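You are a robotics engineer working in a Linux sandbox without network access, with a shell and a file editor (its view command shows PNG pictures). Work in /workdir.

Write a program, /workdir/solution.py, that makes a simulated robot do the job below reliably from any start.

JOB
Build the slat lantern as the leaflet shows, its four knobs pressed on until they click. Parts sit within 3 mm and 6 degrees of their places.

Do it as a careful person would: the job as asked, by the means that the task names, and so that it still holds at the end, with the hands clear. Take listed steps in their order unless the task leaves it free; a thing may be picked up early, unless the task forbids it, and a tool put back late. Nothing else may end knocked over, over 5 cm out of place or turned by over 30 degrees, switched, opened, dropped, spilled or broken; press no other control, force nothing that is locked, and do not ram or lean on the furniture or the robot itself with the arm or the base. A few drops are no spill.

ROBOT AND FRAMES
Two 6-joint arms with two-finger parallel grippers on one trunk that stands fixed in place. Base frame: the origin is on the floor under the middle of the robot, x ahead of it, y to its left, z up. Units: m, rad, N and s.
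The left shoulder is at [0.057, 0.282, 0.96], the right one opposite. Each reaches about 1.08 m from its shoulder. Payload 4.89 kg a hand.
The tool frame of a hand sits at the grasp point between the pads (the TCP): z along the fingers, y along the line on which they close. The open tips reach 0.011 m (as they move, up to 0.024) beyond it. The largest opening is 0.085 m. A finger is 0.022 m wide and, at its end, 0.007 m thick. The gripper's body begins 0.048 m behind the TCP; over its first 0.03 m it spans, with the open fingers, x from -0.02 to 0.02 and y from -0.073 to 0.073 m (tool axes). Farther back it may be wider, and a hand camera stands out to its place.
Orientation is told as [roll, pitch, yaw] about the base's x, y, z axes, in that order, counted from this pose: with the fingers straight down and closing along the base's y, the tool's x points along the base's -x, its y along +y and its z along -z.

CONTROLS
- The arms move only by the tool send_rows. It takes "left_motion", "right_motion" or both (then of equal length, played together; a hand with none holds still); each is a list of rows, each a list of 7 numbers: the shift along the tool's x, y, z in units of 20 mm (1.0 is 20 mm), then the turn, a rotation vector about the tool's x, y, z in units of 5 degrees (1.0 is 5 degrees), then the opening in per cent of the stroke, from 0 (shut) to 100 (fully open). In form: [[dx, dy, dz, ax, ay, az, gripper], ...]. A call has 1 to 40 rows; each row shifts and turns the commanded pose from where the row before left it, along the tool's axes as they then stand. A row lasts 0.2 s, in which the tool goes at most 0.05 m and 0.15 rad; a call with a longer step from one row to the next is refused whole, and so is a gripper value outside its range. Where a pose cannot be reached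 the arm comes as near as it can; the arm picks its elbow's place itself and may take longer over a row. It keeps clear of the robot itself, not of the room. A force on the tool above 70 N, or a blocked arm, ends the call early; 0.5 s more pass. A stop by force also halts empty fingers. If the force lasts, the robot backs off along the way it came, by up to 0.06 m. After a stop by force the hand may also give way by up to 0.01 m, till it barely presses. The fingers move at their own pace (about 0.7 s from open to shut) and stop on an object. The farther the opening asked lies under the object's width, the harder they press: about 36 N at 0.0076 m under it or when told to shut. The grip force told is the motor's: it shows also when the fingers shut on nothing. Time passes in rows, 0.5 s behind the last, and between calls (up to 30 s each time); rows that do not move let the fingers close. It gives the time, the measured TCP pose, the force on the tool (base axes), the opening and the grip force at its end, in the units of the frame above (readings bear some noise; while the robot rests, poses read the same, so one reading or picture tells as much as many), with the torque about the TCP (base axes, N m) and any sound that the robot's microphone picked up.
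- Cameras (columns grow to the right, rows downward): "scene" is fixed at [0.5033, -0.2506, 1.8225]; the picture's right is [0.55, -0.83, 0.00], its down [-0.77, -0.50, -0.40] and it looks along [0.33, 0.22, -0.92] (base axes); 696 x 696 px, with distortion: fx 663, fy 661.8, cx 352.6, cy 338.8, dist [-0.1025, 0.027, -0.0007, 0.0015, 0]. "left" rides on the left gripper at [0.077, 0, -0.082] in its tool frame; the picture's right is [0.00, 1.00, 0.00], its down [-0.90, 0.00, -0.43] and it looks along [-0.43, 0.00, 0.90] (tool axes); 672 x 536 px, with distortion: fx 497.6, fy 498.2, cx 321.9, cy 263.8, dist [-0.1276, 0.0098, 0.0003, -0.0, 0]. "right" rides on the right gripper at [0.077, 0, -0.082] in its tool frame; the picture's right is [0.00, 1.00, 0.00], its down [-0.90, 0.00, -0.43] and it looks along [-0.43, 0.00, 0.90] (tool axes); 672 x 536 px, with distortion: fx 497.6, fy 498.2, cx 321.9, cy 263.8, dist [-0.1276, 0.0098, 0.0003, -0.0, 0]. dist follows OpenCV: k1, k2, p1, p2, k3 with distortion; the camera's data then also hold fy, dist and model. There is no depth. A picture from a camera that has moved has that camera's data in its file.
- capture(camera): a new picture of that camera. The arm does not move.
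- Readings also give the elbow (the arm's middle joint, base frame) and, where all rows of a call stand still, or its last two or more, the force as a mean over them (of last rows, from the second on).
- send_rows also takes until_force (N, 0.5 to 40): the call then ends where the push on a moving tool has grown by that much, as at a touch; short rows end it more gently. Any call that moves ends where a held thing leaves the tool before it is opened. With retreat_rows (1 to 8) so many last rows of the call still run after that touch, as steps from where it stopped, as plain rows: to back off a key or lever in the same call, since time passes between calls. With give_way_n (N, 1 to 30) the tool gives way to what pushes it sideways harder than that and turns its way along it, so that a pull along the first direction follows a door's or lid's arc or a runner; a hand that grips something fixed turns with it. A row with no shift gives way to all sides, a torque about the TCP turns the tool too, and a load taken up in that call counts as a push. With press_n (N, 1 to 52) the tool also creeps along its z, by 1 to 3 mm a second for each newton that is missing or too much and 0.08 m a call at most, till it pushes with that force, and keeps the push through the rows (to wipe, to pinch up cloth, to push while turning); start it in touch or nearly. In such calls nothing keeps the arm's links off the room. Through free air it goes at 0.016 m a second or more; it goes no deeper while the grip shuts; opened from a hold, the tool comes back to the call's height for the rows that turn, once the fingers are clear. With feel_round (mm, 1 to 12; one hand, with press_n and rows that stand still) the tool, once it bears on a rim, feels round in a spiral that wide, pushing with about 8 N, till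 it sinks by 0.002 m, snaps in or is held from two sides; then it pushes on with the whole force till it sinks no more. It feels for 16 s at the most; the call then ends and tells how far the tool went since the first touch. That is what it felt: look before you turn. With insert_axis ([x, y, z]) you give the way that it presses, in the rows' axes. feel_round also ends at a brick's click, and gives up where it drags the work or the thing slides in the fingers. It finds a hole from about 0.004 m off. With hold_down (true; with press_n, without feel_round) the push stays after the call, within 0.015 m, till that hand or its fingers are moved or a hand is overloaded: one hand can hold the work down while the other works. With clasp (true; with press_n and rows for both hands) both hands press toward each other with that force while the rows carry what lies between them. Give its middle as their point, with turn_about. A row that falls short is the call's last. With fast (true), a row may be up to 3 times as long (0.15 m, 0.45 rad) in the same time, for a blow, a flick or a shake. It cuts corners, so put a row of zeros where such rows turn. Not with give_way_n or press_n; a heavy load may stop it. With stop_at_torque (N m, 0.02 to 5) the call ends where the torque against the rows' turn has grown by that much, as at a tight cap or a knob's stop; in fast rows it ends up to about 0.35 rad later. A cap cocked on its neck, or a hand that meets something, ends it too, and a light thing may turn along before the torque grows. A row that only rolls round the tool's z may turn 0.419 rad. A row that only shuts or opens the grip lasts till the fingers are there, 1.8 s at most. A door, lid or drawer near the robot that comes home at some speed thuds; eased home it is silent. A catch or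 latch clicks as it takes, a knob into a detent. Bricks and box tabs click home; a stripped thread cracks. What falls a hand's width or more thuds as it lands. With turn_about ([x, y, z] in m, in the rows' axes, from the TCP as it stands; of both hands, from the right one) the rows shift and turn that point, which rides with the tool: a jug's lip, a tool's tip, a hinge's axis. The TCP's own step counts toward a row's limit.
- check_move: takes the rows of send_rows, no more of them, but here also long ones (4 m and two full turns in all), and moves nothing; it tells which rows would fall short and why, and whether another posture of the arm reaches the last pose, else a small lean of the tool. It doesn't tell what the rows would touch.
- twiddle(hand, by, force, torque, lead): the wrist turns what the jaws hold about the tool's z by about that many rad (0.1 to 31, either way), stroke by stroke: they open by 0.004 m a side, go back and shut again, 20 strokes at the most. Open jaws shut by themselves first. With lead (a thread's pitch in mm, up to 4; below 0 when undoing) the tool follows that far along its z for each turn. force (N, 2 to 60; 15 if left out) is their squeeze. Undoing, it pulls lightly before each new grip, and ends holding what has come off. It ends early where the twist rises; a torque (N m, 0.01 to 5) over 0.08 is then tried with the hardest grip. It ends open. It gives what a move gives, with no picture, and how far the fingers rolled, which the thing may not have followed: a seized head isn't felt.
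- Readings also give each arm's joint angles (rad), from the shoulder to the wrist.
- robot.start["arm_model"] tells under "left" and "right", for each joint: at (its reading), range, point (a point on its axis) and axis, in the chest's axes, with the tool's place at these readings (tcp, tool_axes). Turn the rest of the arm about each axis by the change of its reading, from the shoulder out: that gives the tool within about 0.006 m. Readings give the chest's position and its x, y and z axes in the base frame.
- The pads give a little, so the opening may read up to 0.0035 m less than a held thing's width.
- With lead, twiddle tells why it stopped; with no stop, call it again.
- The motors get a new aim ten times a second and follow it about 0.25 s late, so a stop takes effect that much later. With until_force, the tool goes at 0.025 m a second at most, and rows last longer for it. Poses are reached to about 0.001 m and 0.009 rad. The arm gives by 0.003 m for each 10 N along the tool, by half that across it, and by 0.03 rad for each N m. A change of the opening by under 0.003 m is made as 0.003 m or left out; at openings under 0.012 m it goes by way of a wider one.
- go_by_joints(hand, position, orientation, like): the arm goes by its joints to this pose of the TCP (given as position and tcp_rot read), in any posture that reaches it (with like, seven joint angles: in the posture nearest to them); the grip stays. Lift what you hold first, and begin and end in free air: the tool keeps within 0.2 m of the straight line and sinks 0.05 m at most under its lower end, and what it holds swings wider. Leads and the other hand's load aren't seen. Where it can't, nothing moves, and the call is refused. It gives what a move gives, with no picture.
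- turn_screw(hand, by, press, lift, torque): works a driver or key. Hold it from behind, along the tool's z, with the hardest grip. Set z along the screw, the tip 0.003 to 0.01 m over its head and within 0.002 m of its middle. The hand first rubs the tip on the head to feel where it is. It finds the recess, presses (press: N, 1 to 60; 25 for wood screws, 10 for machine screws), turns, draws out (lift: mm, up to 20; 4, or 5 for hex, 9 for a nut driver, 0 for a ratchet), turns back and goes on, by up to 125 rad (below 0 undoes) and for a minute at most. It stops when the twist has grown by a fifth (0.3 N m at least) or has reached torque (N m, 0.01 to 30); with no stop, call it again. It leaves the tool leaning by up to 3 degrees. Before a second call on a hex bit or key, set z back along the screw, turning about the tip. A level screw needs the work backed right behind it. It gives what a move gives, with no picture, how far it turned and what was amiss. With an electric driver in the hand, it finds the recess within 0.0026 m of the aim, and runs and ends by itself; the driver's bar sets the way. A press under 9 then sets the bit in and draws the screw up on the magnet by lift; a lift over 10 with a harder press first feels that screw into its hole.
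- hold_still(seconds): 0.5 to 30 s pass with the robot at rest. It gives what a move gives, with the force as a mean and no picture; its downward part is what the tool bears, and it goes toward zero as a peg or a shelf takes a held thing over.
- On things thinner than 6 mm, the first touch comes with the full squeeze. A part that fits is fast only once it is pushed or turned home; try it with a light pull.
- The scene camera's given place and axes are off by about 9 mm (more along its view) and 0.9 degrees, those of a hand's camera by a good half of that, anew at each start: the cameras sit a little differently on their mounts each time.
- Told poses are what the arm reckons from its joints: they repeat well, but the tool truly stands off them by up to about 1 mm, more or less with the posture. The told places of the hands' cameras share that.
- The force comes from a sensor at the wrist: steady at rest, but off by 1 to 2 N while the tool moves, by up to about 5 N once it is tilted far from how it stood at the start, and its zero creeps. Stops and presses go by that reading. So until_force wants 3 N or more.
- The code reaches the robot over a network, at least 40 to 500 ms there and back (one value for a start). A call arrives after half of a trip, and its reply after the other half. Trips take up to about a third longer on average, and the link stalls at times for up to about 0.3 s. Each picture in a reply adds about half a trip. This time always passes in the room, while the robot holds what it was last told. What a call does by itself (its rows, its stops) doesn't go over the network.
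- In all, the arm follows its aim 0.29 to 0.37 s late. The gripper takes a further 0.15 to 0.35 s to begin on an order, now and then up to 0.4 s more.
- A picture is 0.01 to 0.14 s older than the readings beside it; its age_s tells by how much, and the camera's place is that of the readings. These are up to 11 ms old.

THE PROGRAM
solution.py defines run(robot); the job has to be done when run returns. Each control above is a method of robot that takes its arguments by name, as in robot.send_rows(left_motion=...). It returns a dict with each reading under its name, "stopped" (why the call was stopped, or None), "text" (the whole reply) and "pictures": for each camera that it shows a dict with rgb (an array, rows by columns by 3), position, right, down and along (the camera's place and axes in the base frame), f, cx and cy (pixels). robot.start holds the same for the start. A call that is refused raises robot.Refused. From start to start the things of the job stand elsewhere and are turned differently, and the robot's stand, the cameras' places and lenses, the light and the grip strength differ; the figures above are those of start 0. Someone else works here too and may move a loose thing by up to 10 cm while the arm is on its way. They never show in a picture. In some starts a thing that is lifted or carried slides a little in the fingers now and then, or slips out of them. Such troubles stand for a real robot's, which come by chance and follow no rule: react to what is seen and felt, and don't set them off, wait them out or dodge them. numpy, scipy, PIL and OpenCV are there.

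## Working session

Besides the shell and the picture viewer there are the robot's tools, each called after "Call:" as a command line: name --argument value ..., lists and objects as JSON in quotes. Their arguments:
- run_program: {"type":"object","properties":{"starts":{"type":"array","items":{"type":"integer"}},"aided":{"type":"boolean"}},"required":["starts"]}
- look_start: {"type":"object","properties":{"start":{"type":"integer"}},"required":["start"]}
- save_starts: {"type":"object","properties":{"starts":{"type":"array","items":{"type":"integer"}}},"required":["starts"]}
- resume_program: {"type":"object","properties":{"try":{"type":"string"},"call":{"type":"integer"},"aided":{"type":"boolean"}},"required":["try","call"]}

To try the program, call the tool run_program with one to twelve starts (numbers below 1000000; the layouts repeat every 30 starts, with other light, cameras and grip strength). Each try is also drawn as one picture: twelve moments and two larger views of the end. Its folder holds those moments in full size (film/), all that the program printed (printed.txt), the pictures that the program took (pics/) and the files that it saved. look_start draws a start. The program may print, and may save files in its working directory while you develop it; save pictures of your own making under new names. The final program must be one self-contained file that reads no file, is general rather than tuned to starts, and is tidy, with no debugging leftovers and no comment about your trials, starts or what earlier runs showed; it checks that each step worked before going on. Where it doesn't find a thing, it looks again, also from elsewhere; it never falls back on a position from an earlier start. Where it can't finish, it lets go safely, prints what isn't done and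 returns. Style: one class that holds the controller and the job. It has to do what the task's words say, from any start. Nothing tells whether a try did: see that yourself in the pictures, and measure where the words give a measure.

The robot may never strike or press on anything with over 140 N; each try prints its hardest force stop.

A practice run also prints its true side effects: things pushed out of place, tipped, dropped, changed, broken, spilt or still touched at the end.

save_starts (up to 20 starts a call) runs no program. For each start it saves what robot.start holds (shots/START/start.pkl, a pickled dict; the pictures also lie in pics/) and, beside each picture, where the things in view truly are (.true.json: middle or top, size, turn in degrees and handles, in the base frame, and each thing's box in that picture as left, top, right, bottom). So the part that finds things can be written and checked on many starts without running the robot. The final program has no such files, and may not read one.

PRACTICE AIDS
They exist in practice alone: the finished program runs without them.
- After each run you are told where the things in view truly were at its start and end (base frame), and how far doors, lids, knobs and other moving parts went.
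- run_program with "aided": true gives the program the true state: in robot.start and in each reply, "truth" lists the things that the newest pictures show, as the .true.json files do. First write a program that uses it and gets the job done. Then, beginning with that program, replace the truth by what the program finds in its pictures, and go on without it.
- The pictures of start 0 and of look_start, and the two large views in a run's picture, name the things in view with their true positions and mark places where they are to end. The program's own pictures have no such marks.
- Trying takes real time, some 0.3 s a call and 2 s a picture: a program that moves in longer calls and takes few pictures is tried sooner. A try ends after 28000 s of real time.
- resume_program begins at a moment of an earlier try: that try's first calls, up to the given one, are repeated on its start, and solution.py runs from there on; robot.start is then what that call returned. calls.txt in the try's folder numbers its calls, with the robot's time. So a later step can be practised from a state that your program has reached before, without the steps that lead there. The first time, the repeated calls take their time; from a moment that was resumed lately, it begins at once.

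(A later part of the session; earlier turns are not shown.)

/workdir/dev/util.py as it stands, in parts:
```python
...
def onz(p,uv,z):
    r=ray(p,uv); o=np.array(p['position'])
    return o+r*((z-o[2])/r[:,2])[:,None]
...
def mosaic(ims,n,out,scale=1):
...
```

```bash
cd /workdir/dev; cat > p1_geometry.py <<'EOF'
"""Builds the slat lantern with two arms, guided by the hand cameras and by touch."""
import itertools
from types import SimpleNamespace as Record

import cv2
import numpy as np
from scipy.spatial.transform import Rotation

MM = 0.001
DEG = np.pi / 180
X, Y, Z = np.eye(3)


# ---------------------------------------------------------------- poses (4 x 4 matrices)

def shift(x=0.0, y=0.0, z=0.0):
    pose = np.eye(4)
    pose[:3, 3] = x, y, z
    return pose


def turn(axis, angle):
    pose = np.eye(4)
    pose[:3, :3] = cv2.Rodrigues(np.asarray(axis, float) * angle)[0]
    return pose


def screw(twist):
    """The pose of a shift (first three numbers) and a rotation vector (last three)."""
    return shift(*twist[:3]) @ turn(twist[3:], 1.0)


def twist_of(pose):
    return np.r_[pose[:3, 3], Rotation.from_matrix(pose[:3, :3]).as_rotvec()]


def inv(pose):
    out = np.eye(4)
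    out[:3, :3] = pose[:3, :3].T
    out[:3, 3] = -pose[:3, :3].T @ pose[:3, 3]
    return out


def apply(pose, points):
    return np.asarray(points) @ pose[:3, :3].T + pose[:3, 3]


def spot(pose):
    return pose[:3, 3].copy()


def moved_to(pose, point):
    out = pose.copy()
    out[:3, 3] = point
    return out


def raised(pose, height):
    return shift(z=height) @ pose


def heading(pose):
    return np.arctan2(pose[1, 0], pose[0, 0])


def lean(pose):
    return np.arccos(np.clip(abs(pose[2, 2]), 0, 1))


def angle_between(a, b):
    return np.arccos(np.clip((np.sum(a[:3, :3] * b[:3, :3]) - 1) / 2, -1, 1))


def norm(v):
    return np.linalg.norm(v, axis=-1)


def unit(v):
    return v / np.maximum(norm(v), 1e-12)[..., None]


# ---------------------------------------------------------------- shapes
# A shape has solids (boxes and cylinders, for hiding and for clearance), edges (points with
# tangents) and lathes (round surfaces, whose outline depends on the place of the eye).

def box(x, y, z, paint=None):
    lo, hi = np.array([x, y, z], float).T * MM
    return Record(pose=shift(*(lo + hi) / 2), half=(hi - lo) / 2, round=False, paint=paint)


def rod(radius, z, paint=None, pose=np.eye(4)):
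    half = np.array([radius, radius, (z[1] - z[0]) / 2]) * MM
    return Record(pose=pose @ shift(z=(z[0] + z[1]) / 2 * MM), half=half, round=True, paint=paint)


def line(a, b, step=4.0, weight=1.0, trim=0.8):
    """Edge samples [point, tangent, weight] between two points given in mm."""
    a, b = np.array(a, float), np.array(b, float)
    length = norm(b - a)
    count = max(2, int(round(length / step)))
    along = trim + (np.arange(count) + 0.5) / count * (length - 2 * trim)
    tangent = (b - a) / length
    return np.c_[(a + along[:, None] * tangent) * MM, np.tile(tangent, (count, 1)), np.full(count, weight)]


def loop(corners, z, **options):
    return np.vstack([line((*a, z), (*b, z), **options) for a, b in zip(corners, np.roll(corners, -1, 0))])


def rectangle(half_x, half_y, x=0.0, y=0.0):
    return np.array([(-1, -1), (1, -1), (1, 1), (-1, 1)]) * (half_x, half_y) + (x, y)


def prism(corners, z, foot=0.3, **options):
    """The edges of an upright prism; those of its foot lie in shadow and count less."""
    uprights = [line((*c, z[0]), (*c, z[1]), **options) for c in corners]
    return np.vstack([loop(corners, z[1], **options), loop(corners, z[0], **{**options, "weight": foot}), *uprights])


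def circle(radius, z, x=0.0, y=0.0, count=40, weight=1.0, pose=np.eye(4)):
    a = (np.arange(count) + 0.5) * 2 * np.pi / count
    points = np.c_[x + radius * np.cos(a), y + radius * np.sin(a), np.full(count, z)] * MM
    return np.c_[apply(pose, points), np.c_[-np.sin(a), np.cos(a), 0 * a] @ pose[:3, :3].T, np.full(count, weight)]


def lathe(profile, step=2.0, pose=np.eye(4)):
    """A round surface from its profile, a list of (radius, height) in mm."""
    samples = np.vstack([line((a[0], 0, a[1]), (b[0], 0, b[1]), step, trim=0) for a, b in zip(profile, profile[1:])])
    return Record(pose=pose, r=samples[:, 0], z=samples[:, 2], dr=samples[:, 3], dz=samples[:, 5])


def shape(solids, edges, lathes=(), **more):
    return Record(solids=pack(solids), paints=[s.paint for s in solids], edges=np.vstack(edges), lathes=lathes, **more)


def pack(solids):
    return Record(pose=np.array([s.pose for s in solids]).reshape(-1, 4, 4),
                  half=np.array([s.half for s in solids]).reshape(-1, 3),
                  round=np.array([s.round for s in solids], bool))


def solids_of(things):
    """The solids of these things, in the frame that their poses are given in."""
    if not things:
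        return pack([])
    return Record(pose=np.concatenate([t.pose @ t.shape.solids.pose for t in things]),
                  half=np.concatenate([t.shape.solids.half for t in things]),
                  round=np.concatenate([t.shape.solids.round for t in things]))


def local_points(solids, points):
    """Points in the frame of each solid: an array of solids by points by 3."""
    return (points[None] - solids.pose[:, None, :3, 3]) @ solids.pose[:, :3, :3]


def distances(solids, points):
    """Signed distances, solids by points."""
    p = np.abs(local_points(solids, points))
    q = p - solids.half[:, None]
    q[solids.round, :, 0] = norm(p[solids.round, :, :2]) - solids.half[solids.round, None, 0]
    q[solids.round, :, 1] = -1
    return norm(np.maximum(q, 0)) + np.minimum(q.max(-1), 0)


def hidden(solids, eye, points, grow):
    """Which points the solids, grown by so much, hide from the eye."""
    if not len(solids.half) or not len(points):
        return np.zeros(len(points), bool)
    start = local_points(solids, eye[None])
    ray = local_points(solids, points) - start
    ray[np.abs(ray) < 1e-9] = 1e-9
    half = solids.half[:, None] + grow
    a, b = (-half - start) / ray, (half - start) / ray
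    enter, leave = np.minimum(a, b).max(-1), np.maximum(a, b).min(-1)
    r = solids.round
    if r.any():
        s, d = start[r, :, :2], ray[r, :, :2]
        dd, sd = (d * d).sum(-1), (s * d).sum(-1)
        square = sd * sd - dd * ((s * s).sum(-1) - half[r, :, 0] ** 2)
        root = np.sqrt(np.maximum(square, 0))
        enter[r] = np.maximum(enter[r], np.where(square > 0, (-sd - root) / dd, np.inf))
        leave[r] = np.minimum(leave[r], (-sd + root) / dd)
    return ((enter < leave) & (leave > 0) & (enter < 1 - (max(grow, 0) * 3) / norm(points - eye))).any(0)


def outline(form, eye):
    """The edge samples of a shape that can be seen from an eye given in its frame."""
    rows = [form.edges]
    for surface in form.lathes:
        e = apply(inv(surface.pose), eye)
        cosine = (surface.r + (e[2] - surface.z) * surface.dr / surface.dz) / max(norm(e[:2]), 1e-9)
        ok = np.abs(cosine) < 1
        r, z, dr, dz = surface.r[ok], surface.z[ok], surface.dr[ok], surface.dz[ok]
        for side in (-1, 1):
            a = np.arctan2(e[1], e[0]) + side * np.arccos(cosine[ok])
            points = np.c_[r * np.cos(a), r * np.sin(a), z]
            tangents = unit(np.cross(np.c_[dz * np.cos(a), dz * np.sin(a), -dr], points - e))
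            rows.append(np.c_[apply(surface.pose, points), tangents @ surface.pose[:3, :3].T, np.ones(len(r))])
    rows = np.vstack(rows)
    return rows[~hidden(form.solids, eye, rows[:, :3], -0.15 * MM)]
EOF
cat > p3_vision.py <<'EOF'


# ---------------------------------------------------------------- pictures

def project(view, points):
    """Pixels of points given in the camera's frame."""
    depth = np.maximum(points[..., 2], 1e-3)
    x, y = points[..., 0] / depth, points[..., 1] / depth
    k1, k2, p1, p2, k3 = view.dist
    r2 = np.minimum(x * x + y * y, 1.5)
    gain = 1 + r2 * (k1 + r2 * (k2 + r2 * k3))
    u = x * gain + 2 * p1 * x * y + p2 * (r2 + 2 * x * x)
    v = y * gain + p1 * (r2 + 2 * y * y) + 2 * p2 * x * y
    return np.stack([u, v], -1) * view.focal + view.centre


def camera_of(view):
    return view.tool @ view.mount.pose


def pixels_of(view, points):
    return project(view, apply(inv(camera_of(view)), points))


def in_picture(view, pixels, border):
    return ((pixels > border) & (pixels < np.array(view.image.shape[1::-1]) - 1 - border)).all(-1)


def sample(image, pixels):
    flat = pixels.reshape(-1, pixels.shape[-2], 2).astype(np.float32)
    out = cv2.remap(image, flat[..., 0], flat[..., 1], cv2.INTER_LINEAR, borderMode=cv2.BORDER_REPLICATE)
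    return out.reshape(pixels.shape[:-1] + image.shape[2:])


def seen_edges(view, thing, others):
    """The edge samples of a thing that this view should show, with their pixels and normals."""
    camera = camera_of(view)
    rows = outline(thing.shape, apply(inv(thing.pose), spot(camera)))
    to_camera = inv(camera) @ thing.pose
    pixels = project(view, apply(to_camera, rows[:, :3]))
    along = project(view, apply(to_camera, rows[:, :3] + rows[:, 3:6] * MM)) - pixels
    scale = view.focal[0] * MM / np.maximum(apply(to_camera, rows[:, :3])[:, 2], 1e-3)
    ok = in_picture(view, pixels, 5) & (norm(along) > 0.2 * scale)
    blockers = solids_of([t for t in [*others, *view.carried] if t is not thing and t.shape is not thing.rider])
    ok[ok] = ~hidden(blockers, spot(camera), apply(thing.pose, rows[ok, :3]), 0.6 * MM)
    along = unit(along[ok])
    return Record(view=view, points=rows[ok, :3], weight=rows[ok, 6] * np.minimum(1, norm(along) * 2),
                  pixels=pixels[ok], normals=np.c_[-along[:, 1], along[:, 0]])


def match_edges(edges, span):
    """Finds for each sample the picture's edge within span pixels along its normal."""
    steps = np.arange(-np.ceil(span) - 1.5, np.ceil(span) + 1.6, 0.5)
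    along = np.c_[edges.normals[:, 1], -edges.normals[:, 0]]
    grid = edges.pixels[:, None] + steps[None, :, None] * edges.normals[:, None]
    profile = sum(sample(edges.view.image, grid + k * along[:, None]) for k in (-1.5, -0.5, 0.5, 1.5)) / 4
    slope = norm(profile[:, 3:] - profile[:, :-3]) / 1.5
    slope = (slope[:, 1:] + slope[:, :-1]) / 2
    offsets = steps[2:-2]
    middle = slope[:, 1:-1]
    peak = (middle >= slope[:, :-2]) & (middle > slope[:, 2:])
    merit = peak * np.sqrt(middle) * np.exp(-0.5 * (offsets[1:-1] / (0.8 * span)) ** 2)
    best = merit.argmax(1)
    index = np.arange(len(best))
    a, b, c = slope[index, best], slope[index, best + 1], slope[index, best + 2]
    edges.offset = offsets[best + 1] + 0.25 * (c - a) / np.maximum(2 * b - a - c, 1e-6)
    edges.strength = np.where(merit.max(1) > 0, b, 0)
    edges.trust = np.clip((edges.strength - FAINT_EDGE) / (3 * FAINT_EDGE), 0, 1)
    edges.found = edges.pixels + edges.offset[:, None] * edges.normals


def fit(jobs, others=(), mount=None, spans=(5, 3, 2, 1.5)):
    """Moves things, and the camera on its mount if given, till their edges match the pictures.

    A job has a thing, its views, and the frame and spread (six numbers) in which it may move.
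    Each job gets its support: the share of its edges that the pictures bear out.
    """
    size = 6 * len(jobs) + 6
    spread = np.concatenate([job.spread for job in jobs] + [mount.spread if mount else np.zeros(6)])
    free = spread > 0
    state = np.zeros(size)
    starts = [job.thing.pose for job in jobs]
    mount_start = mount.pose if mount else None
    for span in spans:
        matched = []
        for k, job in enumerate(jobs):
            for view in job.views:
                edges = seen_edges(view, job.thing, others)
                if len(edges.points):
                    match_edges(edges, span)
                    matched.append((k, edges))
        for _ in range(3):
            normal = np.diag(1 / np.where(free, spread, 1) ** 2)
            pull = -normal @ state
            for k, edges in matched:
                job, view = jobs[k], edges.view
                to_camera = inv(camera_of(view))
                world = apply(job.thing.pose, edges.points)
                local = apply(to_camera, world)
                pixels = project(view, local)
                edges.miss = ((edges.found - pixels) * edges.normals).sum(1)
                slope = np.stack([((project(view, local + 1e-5 * axis) - pixels) * edges.normals).sum(1) / 1e-5
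                                  for axis in (X, Y, Z)], 1)
                rows = np.zeros((len(local), size))
                in_frame = slope @ (to_camera @ job.frame)[:3, :3]
                rows[:, 6 * k:6 * k + 6] = np.c_[in_frame, np.cross(apply(inv(job.frame), world) - state[6 * k:6 * k + 3], in_frame)]
                if mount is view.mount:
                    rows[:, -6:] = -np.c_[slope, np.cross(local, slope)]
                weight = edges.weight * edges.trust / (1 + (edges.miss / (0.25 * span)) ** 2) ** 2 / EDGE_NOISE ** 2
                normal += rows.T @ (rows * weight[:, None])
                pull += rows.T @ (weight * edges.miss)
            if free.any():
                state[free] += np.linalg.solve(normal[np.ix_(free, free)], pull[free])
            for k, job in enumerate(jobs):
                job.thing.pose = job.frame @ screw(state[6 * k:6 * k + 6]) @ inv(job.frame) @ starts[k]
            if mount:
                mount.pose = mount_start @ screw(state[-6:])
    for k, job in enumerate(jobs):
        job.edges = [edges for index, edges in matched if index == k]
        job.seen = sum(e.weight.sum() for e in job.edges)
        job.support = sum((e.weight * np.minimum(1, 3 * e.trust) * (np.abs(e.miss) < 1.0)).sum() for e in job.edges) / max(job.seen, 1e-6)
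        job.change = state[6 * k:6 * k + 6]
    return jobs


def job_for(thing, views, spread, frame=None):
    """A fitting job; the spread is given in mm and degrees, about the thing's foot in the base's axes."""
    frame = shift(*spot(thing.pose)) if frame is None else frame
    return Record(thing=thing, views=views, frame=frame, spread=np.array(spread) * np.repeat([MM, DEG], 3))


def align(job, others=(), steps=None):
    """Tries a grid of moves within the job's spread and keeps the one that lies best on edges."""
    edge_sets = [e for e in (seen_edges(view, job.thing, others) for view in job.views) if len(e.points)]
    if not edge_sets:
        return
    moves = []
    for edges in edge_sets:
        keep = slice(None, None, max(1, len(edges.points) * len(edge_sets) // 160))
        edges.points, edges.weight, edges.pixels, edges.normals = edges.points[keep], edges.weight[keep], edges.pixels[keep], edges.normals[keep]
        moves.append(np.stack([pixels_of(edges.view, apply(job.frame @ screw(0.01 * job.spread * axis) @ inv(job.frame) @ job.thing.pose, edges.points))
                               - edges.pixels for axis in np.eye(6)]) * 100)
    reach = np.max([np.percentile(norm(move), 80, axis=1) for move in moves], 0)
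    counts = np.minimum(np.ceil(reach / 1.6), 14).astype(int)
    while np.prod(2 * counts + 1) > 12000:
        counts[counts.argmax()] -= 1
    grid = np.array(list(itertools.product(*[np.linspace(-1, 1, 2 * n + 1) if n else [0.0] for n in counts])))
    score = 0
    for edges, move in zip(edge_sets, moves):
        pixels = edges.pixels + np.tensordot(grid, move, 1)
        field = sample(edges.view.edges, pixels)
        nx, ny = edges.normals.T
        across = np.sqrt(np.maximum(field[..., 0] * nx * nx + 2 * field[..., 1] * nx * ny + field[..., 2] * ny * ny, 0))
        score = score + (across / (across + 4 * FAINT_EDGE) * in_picture(edges.view, pixels, 1)) @ edges.weight
    best = grid[(score * (1 - 0.03 * (grid ** 2).mean(1))).argmax()]
    job.thing.pose = job.frame @ screw(best * job.spread) @ inv(job.frame) @ job.thing.pose


def edge_field(image):
    """The colour gradient's structure tensor (xx, xy, yy) at each pixel."""
    smooth = cv2.GaussianBlur(image, (0, 0), 1.0)
    gx, gy = cv2.Scharr(smooth, -1, 1, 0) / 32, cv2.Scharr(smooth, -1, 0, 1) / 32
    return np.dstack([(gx * gx).sum(2), (gx * gy).sum(2), (gy * gy).sum(2)])


FAINT_EDGE = 2.5     # grey levels a pixel
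EDGE_NOISE = 1.0     # pixels; neighbouring samples err alike
EOF
cat > p2_parts.py <<'EOF'


# ---------------------------------------------------------------- the parts (sizes in mm)
DIM = dict(base=75, base_h=28, pitch=55, socket=6.6, recess=27, 
           pad_x=11, pad_r=5, pad_len=37.5, pad_skin=1.25, pad_t=7.5, pad_gap=0.0, tip0=24.3, tipk=1.0, link=57., tipc=0.0)
CORNERS = rectangle(1, 1)

def base_shape():
    D=DIM
    return shape([box((-75, 75), (-75, 75), (0, 28), "walnut")],
                 [prism(rectangle(D['base'], D['base']), (0, D['base_h']), step=6), circle(D['recess'], D['base_h'], weight=0.5),
                  *[loop(rectangle(D['socket'], D['socket'], *c), D['base_h'], step=1.5, weight=2) for c in CORNERS * D['pitch']]])

def tip_reach(width):
    D=DIM
    return D['tip0'] - D['tipk']*(D['link'] - np.sqrt(D['link']**2 - (width/2 - D['tipc'])**2))

def pads_shape(width):
    D=DIM
    tip = tip_reach(width); back = tip - D['pad_len']; x=D['pad_x']; r=D['pad_r']
    solids, edges = [], []
    for side in (-1, 1):
        face, skin, outer = side * (width / 2 + D['pad_gap'] + np.array([0, D['pad_skin'], D['pad_t']]))
        solids.append(box((-x, x), sorted((face, outer)), (back, tip-r)))
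        bend = tip - r + r * np.cos(0.73), x - r + r * np.sin(0.73)
        edges += [line((x, skin, back+5), (x, skin, tip-r), 1), line((x, outer, back+8), (x, outer, tip-r), 1),
                  line((bend[1], face, bend[0]), (bend[1], outer, bend[0]), 0.5),
                  line((-x, face, back), (-x, face, tip-r), 1),
                  line((-x+r, face, tip), (x-r, face, tip), 1),
                  line((-x, face, back), (-x, skin+side*1.5, back), 0.5,trim=0.5)]
    return shape(solids, edges)
EOF
cat > dv.py <<'EOF'
import sys,os,glob,pickle,json,time
for f in ['p1_geometry','p2_parts','p3_vision']: exec(compile(open(f'/workdir/dev/{f}.py').read(),f,'exec'))
from util import mosaic,loadpic
np.set_printoptions(precision=2,suppress=True,linewidth=200)
NOM=shift(0.077,0,-0.082); NOM[:3,:3]=np.array([[0,1,0],[-0.9026,0,-0.4305],[-0.4305,0,0.9026]]).T
NOM[:3,:3]=Rotation.from_matrix(NOM[:3,:3]).as_matrix()
def new_mount(): return Record(pose=NOM.copy(),spread=np.repeat([4*MM,0.5*DEG],3))
def campose(p):
    T=np.eye(4); T[:3,:3]=Rotation.from_matrix(np.column_stack([p['right'],p['down'],p['along']])).as_matrix(); T[:3,3]=p['position']; return T
def mkview(p,mount,tcp=None,gamma=1):
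    tool=campose(p)@inv(NOM)
    if tcp is not None: tool[:3,3]=tcp
    img=p['rgb'].astype(np.float32)
    if gamma!=1: img=(img/255)**gamma*255
    img=cv2.GaussianBlur(img,(0,0),0.6)
    return Record(tool=tool,mount=mount,image=img,rgb=p['rgb'],edges=edge_field(img),dist=p['dist'],focal=np.array([p['f'],p['fy']]),centre=np.array([p['cx'],p['cy']]),carried=[])
def th(form,pose): return Record(shape=form,pose=pose,rider=None)
def draw(view,jobs,s=2,gam=1):
    im=cv2.resize((255*(view.rgb[:,:,::-1]/255.)**gam).astype(np.uint8),None,fx=s,fy=s,interpolation=cv2.INTER_CUBIC)
    for j in jobs:
        for e in j.edges:
            if e.view is view:
                px=pixels_of(view,apply(j.thing.pose,e.points))
                for q,m,t in zip(px,e.miss,e.trust):
                    cv2.circle(im,tuple(int(v) for v in np.round(((q+.5)*s-.5)*8)),8,(0,255,0) if abs(m)<1 and t>0.1 else (0,0,255),-1,cv2.LINE_AA,3)
    return im
EOF
cat > t2.py <<'EOF'
from dv import *
BT={0:(.777,-.062,-17),10:(.776,-.046,-118),24:(.768,-.028,5),1:(.755,.034,-106),9:(.776,-.038,140),14:(.81,-.059,-84)}
ims=[]
for st in BT:
    log=pickle.load(open(f'../runs/006_start{st}/log.pkl','rb'))
    for h in('left','right'):
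      for usetcp in (0,1):
        m=new_mount()
        vs=[mkview(p,m,r[h+'_position'] if usetcp else None) for hh,tag,r,p in log if hh==h and tag=='base']
        b=th(base_shape(),shift(*BT[st][:2],0.74)@turn(Z,BT[st][2]*DEG))
        j=job_for(b,vs,(5,5,3,.3,.3,2))
        fit([j],mount=m,spans=(14,10,7,5,3,2,1.5,1.5))
        miss=np.concatenate([e.miss[(e.trust>.5)&(np.abs(e.miss)<1.5)] for e in j.edges])
        tw=twist_of(inv(NOM)@m.pose)
        print(st,h,usetcp,len(vs),'sup %.2f rms %.2f'%(j.support,miss.std()),'mount',(spot(m.pose)-spot(NOM))*1e3,tw[3:]/DEG,'base',j.change[:3]*1e3,j.change[3:]/DEG)
      if st==0: ims.append(draw(vs[0],[j]))
      if not usetcp or st==0:
        for hh,tag,r,p in log:
            if hh==h: T=campose(p)@inv(NOM); print('    ',np.array(r[h+'_position'])*1e3,heading(T)/DEG//1,(spot(T)-r[h+'_position'])*1e3)
mosaic(ims,2,'../tmp/a.png',0.75)
EOF
python3 t2.py
```

```text
0 left 0 6 sup 0.95 rms 0.42 mount [ 2.1   5.42 -6.56] [-0.71  0.21  0.03] base [ 0.36 -0.52  0.45] [-0.06 -0.13  0.11]
0 left 1 6 sup 0.97 rms 0.42 mount [ 1.67  4.53 -4.83] [-0.77  0.19  0.03] base [ 0.42 -0.55 -0.14] [ 0.02 -0.13  0.07]
     [ 659.5  449.9 1149.5] -180.0 [ 1.   -1.38 -0.7 ]
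     [ 660.   149.4 1149.9] -180.0 [ 0.84 -1.08 -0.77]
     [766.  -62.3 972.6] -180.0 [ 0.92 -0.87 -0.48]
     [777.5  14.  987.6] -180.0 [ 0.84 -0.97 -0.97]
     [623.2  -6.1 995.9] 160.0 [ 0.82 -1.41 -0.44]
     [777.6 -37.6 968.3] 90.0 [-1.23 -0.57 -0.53]
     [ 750.8 -107.8  956.6] -120.0 [ 1.2   0.04 -0.79]
     [736.3 -97.7 961.9] -36.0 [ 0.34  1.14 -0.84]
     [800.3 500.3 969.3] -180.0 [ 0.76 -1.21 -0.83]
     [800.3 500.1 969.3] -180.0 [ 0.76 -1.   -0.83]
     [800.3 500.1 969.3] -180.0 [ 0.76 -1.01 -0.83]
0 right 0 7 sup 0.97 rms 0.40 mount [-0.97 -2.76  0.94] [-0.09  0.09  0.07] base [ 0.15 -0.29 -0.03] [-0.09  0.04  0.11]
0 right 1 7 sup 0.97 rms 0.44 mount [ 0.01 -3.07  2.69] [-0.26  0.2   0.11] base [ 0.3  -0.32 -0.49] [ 0.02 -0.08  0.12]
     [ 660.6 -379.6 1150.3] -180.0 [-0.01  0.55 -1.11]
     [ 660.5 -119.5 1150.5] -180.0 [-0.02 -0.11 -1.32]
     [767.  -61.9 973. ] -180.0 [-0.04  0.3  -1.13]
     [ 689.6   52.7 1032. ] -180.0 [ 0.17  0.36 -1.32]
     [ 779.2 -138.7  987.3] -180.0 [-0.16  0.76 -1.26]
     [ 623.7 -118.3  996.1] -160.0 [ 0.88  0.88 -1.06]
     [777.3 -86.4 968.3] -91.0 [-0.5  -0.1  -1.21]
     [752.1 -17.  957.4] 120.0 [ 0.49  0.12 -1.1 ]
     [735.6 -27.3 962. ] 26.0 [ 0.25 -0.27 -1.12]
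     [ 800.3 -420.6  968. ] -180.0 [ 0.1   0.61 -1.27]
     [ 800.3 -420.5  968.1] -180.0 [ 0.11  0.51 -1.26]
     [ 800.3 -420.5  968.1] -180.0 [ 0.11  0.51 -1.26]
10 left 0 6 sup 0.97 rms 0.40 mount [-0.96  3.39  5.93] [-0.41  0.08 -0.14] base [ 0.56 -0.12 -0.92] [ 0.02  0.01 -0.09]
10 left 1 6 sup 0.96 rms 0.45 mount [-1.89  1.7   6.14] [-0.34  0.14 -0.02] base [ 0.42 -0.21 -1.05] [ 0.05 -0.02 -0.18]
10 right 0 7 sup 0.96 rms 0.41 mount [  2.76  -0.23 -11.82] [-0.13  0.22  0.32] base [ 0.86 -0.32 -0.02] [-0.06 -0.16 -0.11]
10 right 1 7 sup 0.96 rms 0.42 mount [  1.77   0.4  -10.19] [0.03 0.16 0.28] base [ 0.7  -0.42 -0.93] [-0.08 -0.13 -0.11]
24 left 0 7 sup 0.22 rms 0.66 mount [-1.21 -8.17  2.09] [-0.07  0.99  1.03] base [-0.71 -1.29  0.86] [-0.2   0.05 -0.69]
24 left 1 7 sup 0.93 rms 0.47 mount [  5.86   6.77 -10.13] [ 0.06 -0.11  0.23] base [-0.44 -0.62 -0.94] [ 0.02 -0.01  0.29]
24 right 0 7 sup 0.97 rms 0.39 mount [-0.57 -5.17  4.35] [-0.76 -0.48  0.31] base [-0.28 -0.64 -0.12] [ 0.01 -0.05  0.15]
24 right 1 7 sup 0.97 rms 0.40 mount [-0.78 -5.21  5.4 ] [-0.75 -0.43  0.4 ] base [-0.25 -0.72 -0.08] [-0.09 -0.13  0.13]
1 left 0 7 sup 0.31 rms 0.62 mount [ 3.22 -6.28 -0.69] [-0.38  0.48  0.67] base [-0.43 -0.69 -0.32] [-0.   -0.02 -0.68]
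1 left 1 7 sup 0.97 rms 0.38 mount [ 5.55  4.37 -9.1 ] [-0.44  0.43  0.6 ] base [-0.59 -0.35 -1.26] [-0.02  0.09 -0.58]
1 right 0 7 sup 0.96 rms 0.41 mount [ 1.09  0.42 -0.7 ] [ 0.05  0.04 -0.7 ] base [-0.65 -0.44 -0.31] [-0.19 -0.1  -0.49]
1 right 1 7 sup 0.95 rms 0.44 mount [1.21 0.33 1.  ] [ 0.01  0.1  -0.69] base [-0.73 -0.29 -0.76] [-0.1  -0.09 -0.48]
9 left 0 6 sup 0.99 rms 0.37 mount [ 3.85  0.94 -3.7 ] [-0.14  0.07 -0.12] base [0.53 0.5  0.3 ] [-0.01 -0.1   0.22]
9 left 1 6 sup 0.99 rms 0.38 mount [ 2.61  0.12 -3.44] [-0.05  0.03 -0.05] base [0.48 0.57 0.4 ] [ 0.04 -0.11  0.12]
9 right 0 7 sup 0.97 rms 0.35 mount [-1.51  3.67 12.73] [ 0.08 -0.22  0.15] base [ 0.2  -0.02  0.56] [0.08 0.01 0.13]
9 right 1 7 sup 0.98 rms 0.35 mount [-1.82  4.44 14.53] [ 0.11 -0.29  0.15] base [ 0.13 -0.13 -0.23] [ 0.01 -0.01  0.09]
14 left 0 3 sup 0.93 rms 0.45 mount [-0.93  2.19  6.61] [-0.36  0.35  0.22] base [-0.81 -0.35  1.85] [ 0.04 -0.13 -0.1 ]
14 left 1 3 sup 0.94 rms 0.43 mount [-1.56  1.82  7.17] [-0.37  0.18  0.27] base [-0.74 -0.54  2.02] [ 0.09 -0.15 -0.17]
14 right 0 7 sup 0.97 rms 0.38 mount [  5.24  -2.27 -10.84] [-0.26  0.29  0.19] base [ 0.42 -0.49 -0.65] [0.02 0.04 0.42]
14 right 1 7 sup 0.98 rms 0.38 mount [ 5.76 -0.92 -9.49] [-0.36  0.15  0.24] base [ 0.37 -0.26 -0.71] [-0.   -0.06  0.37]
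```

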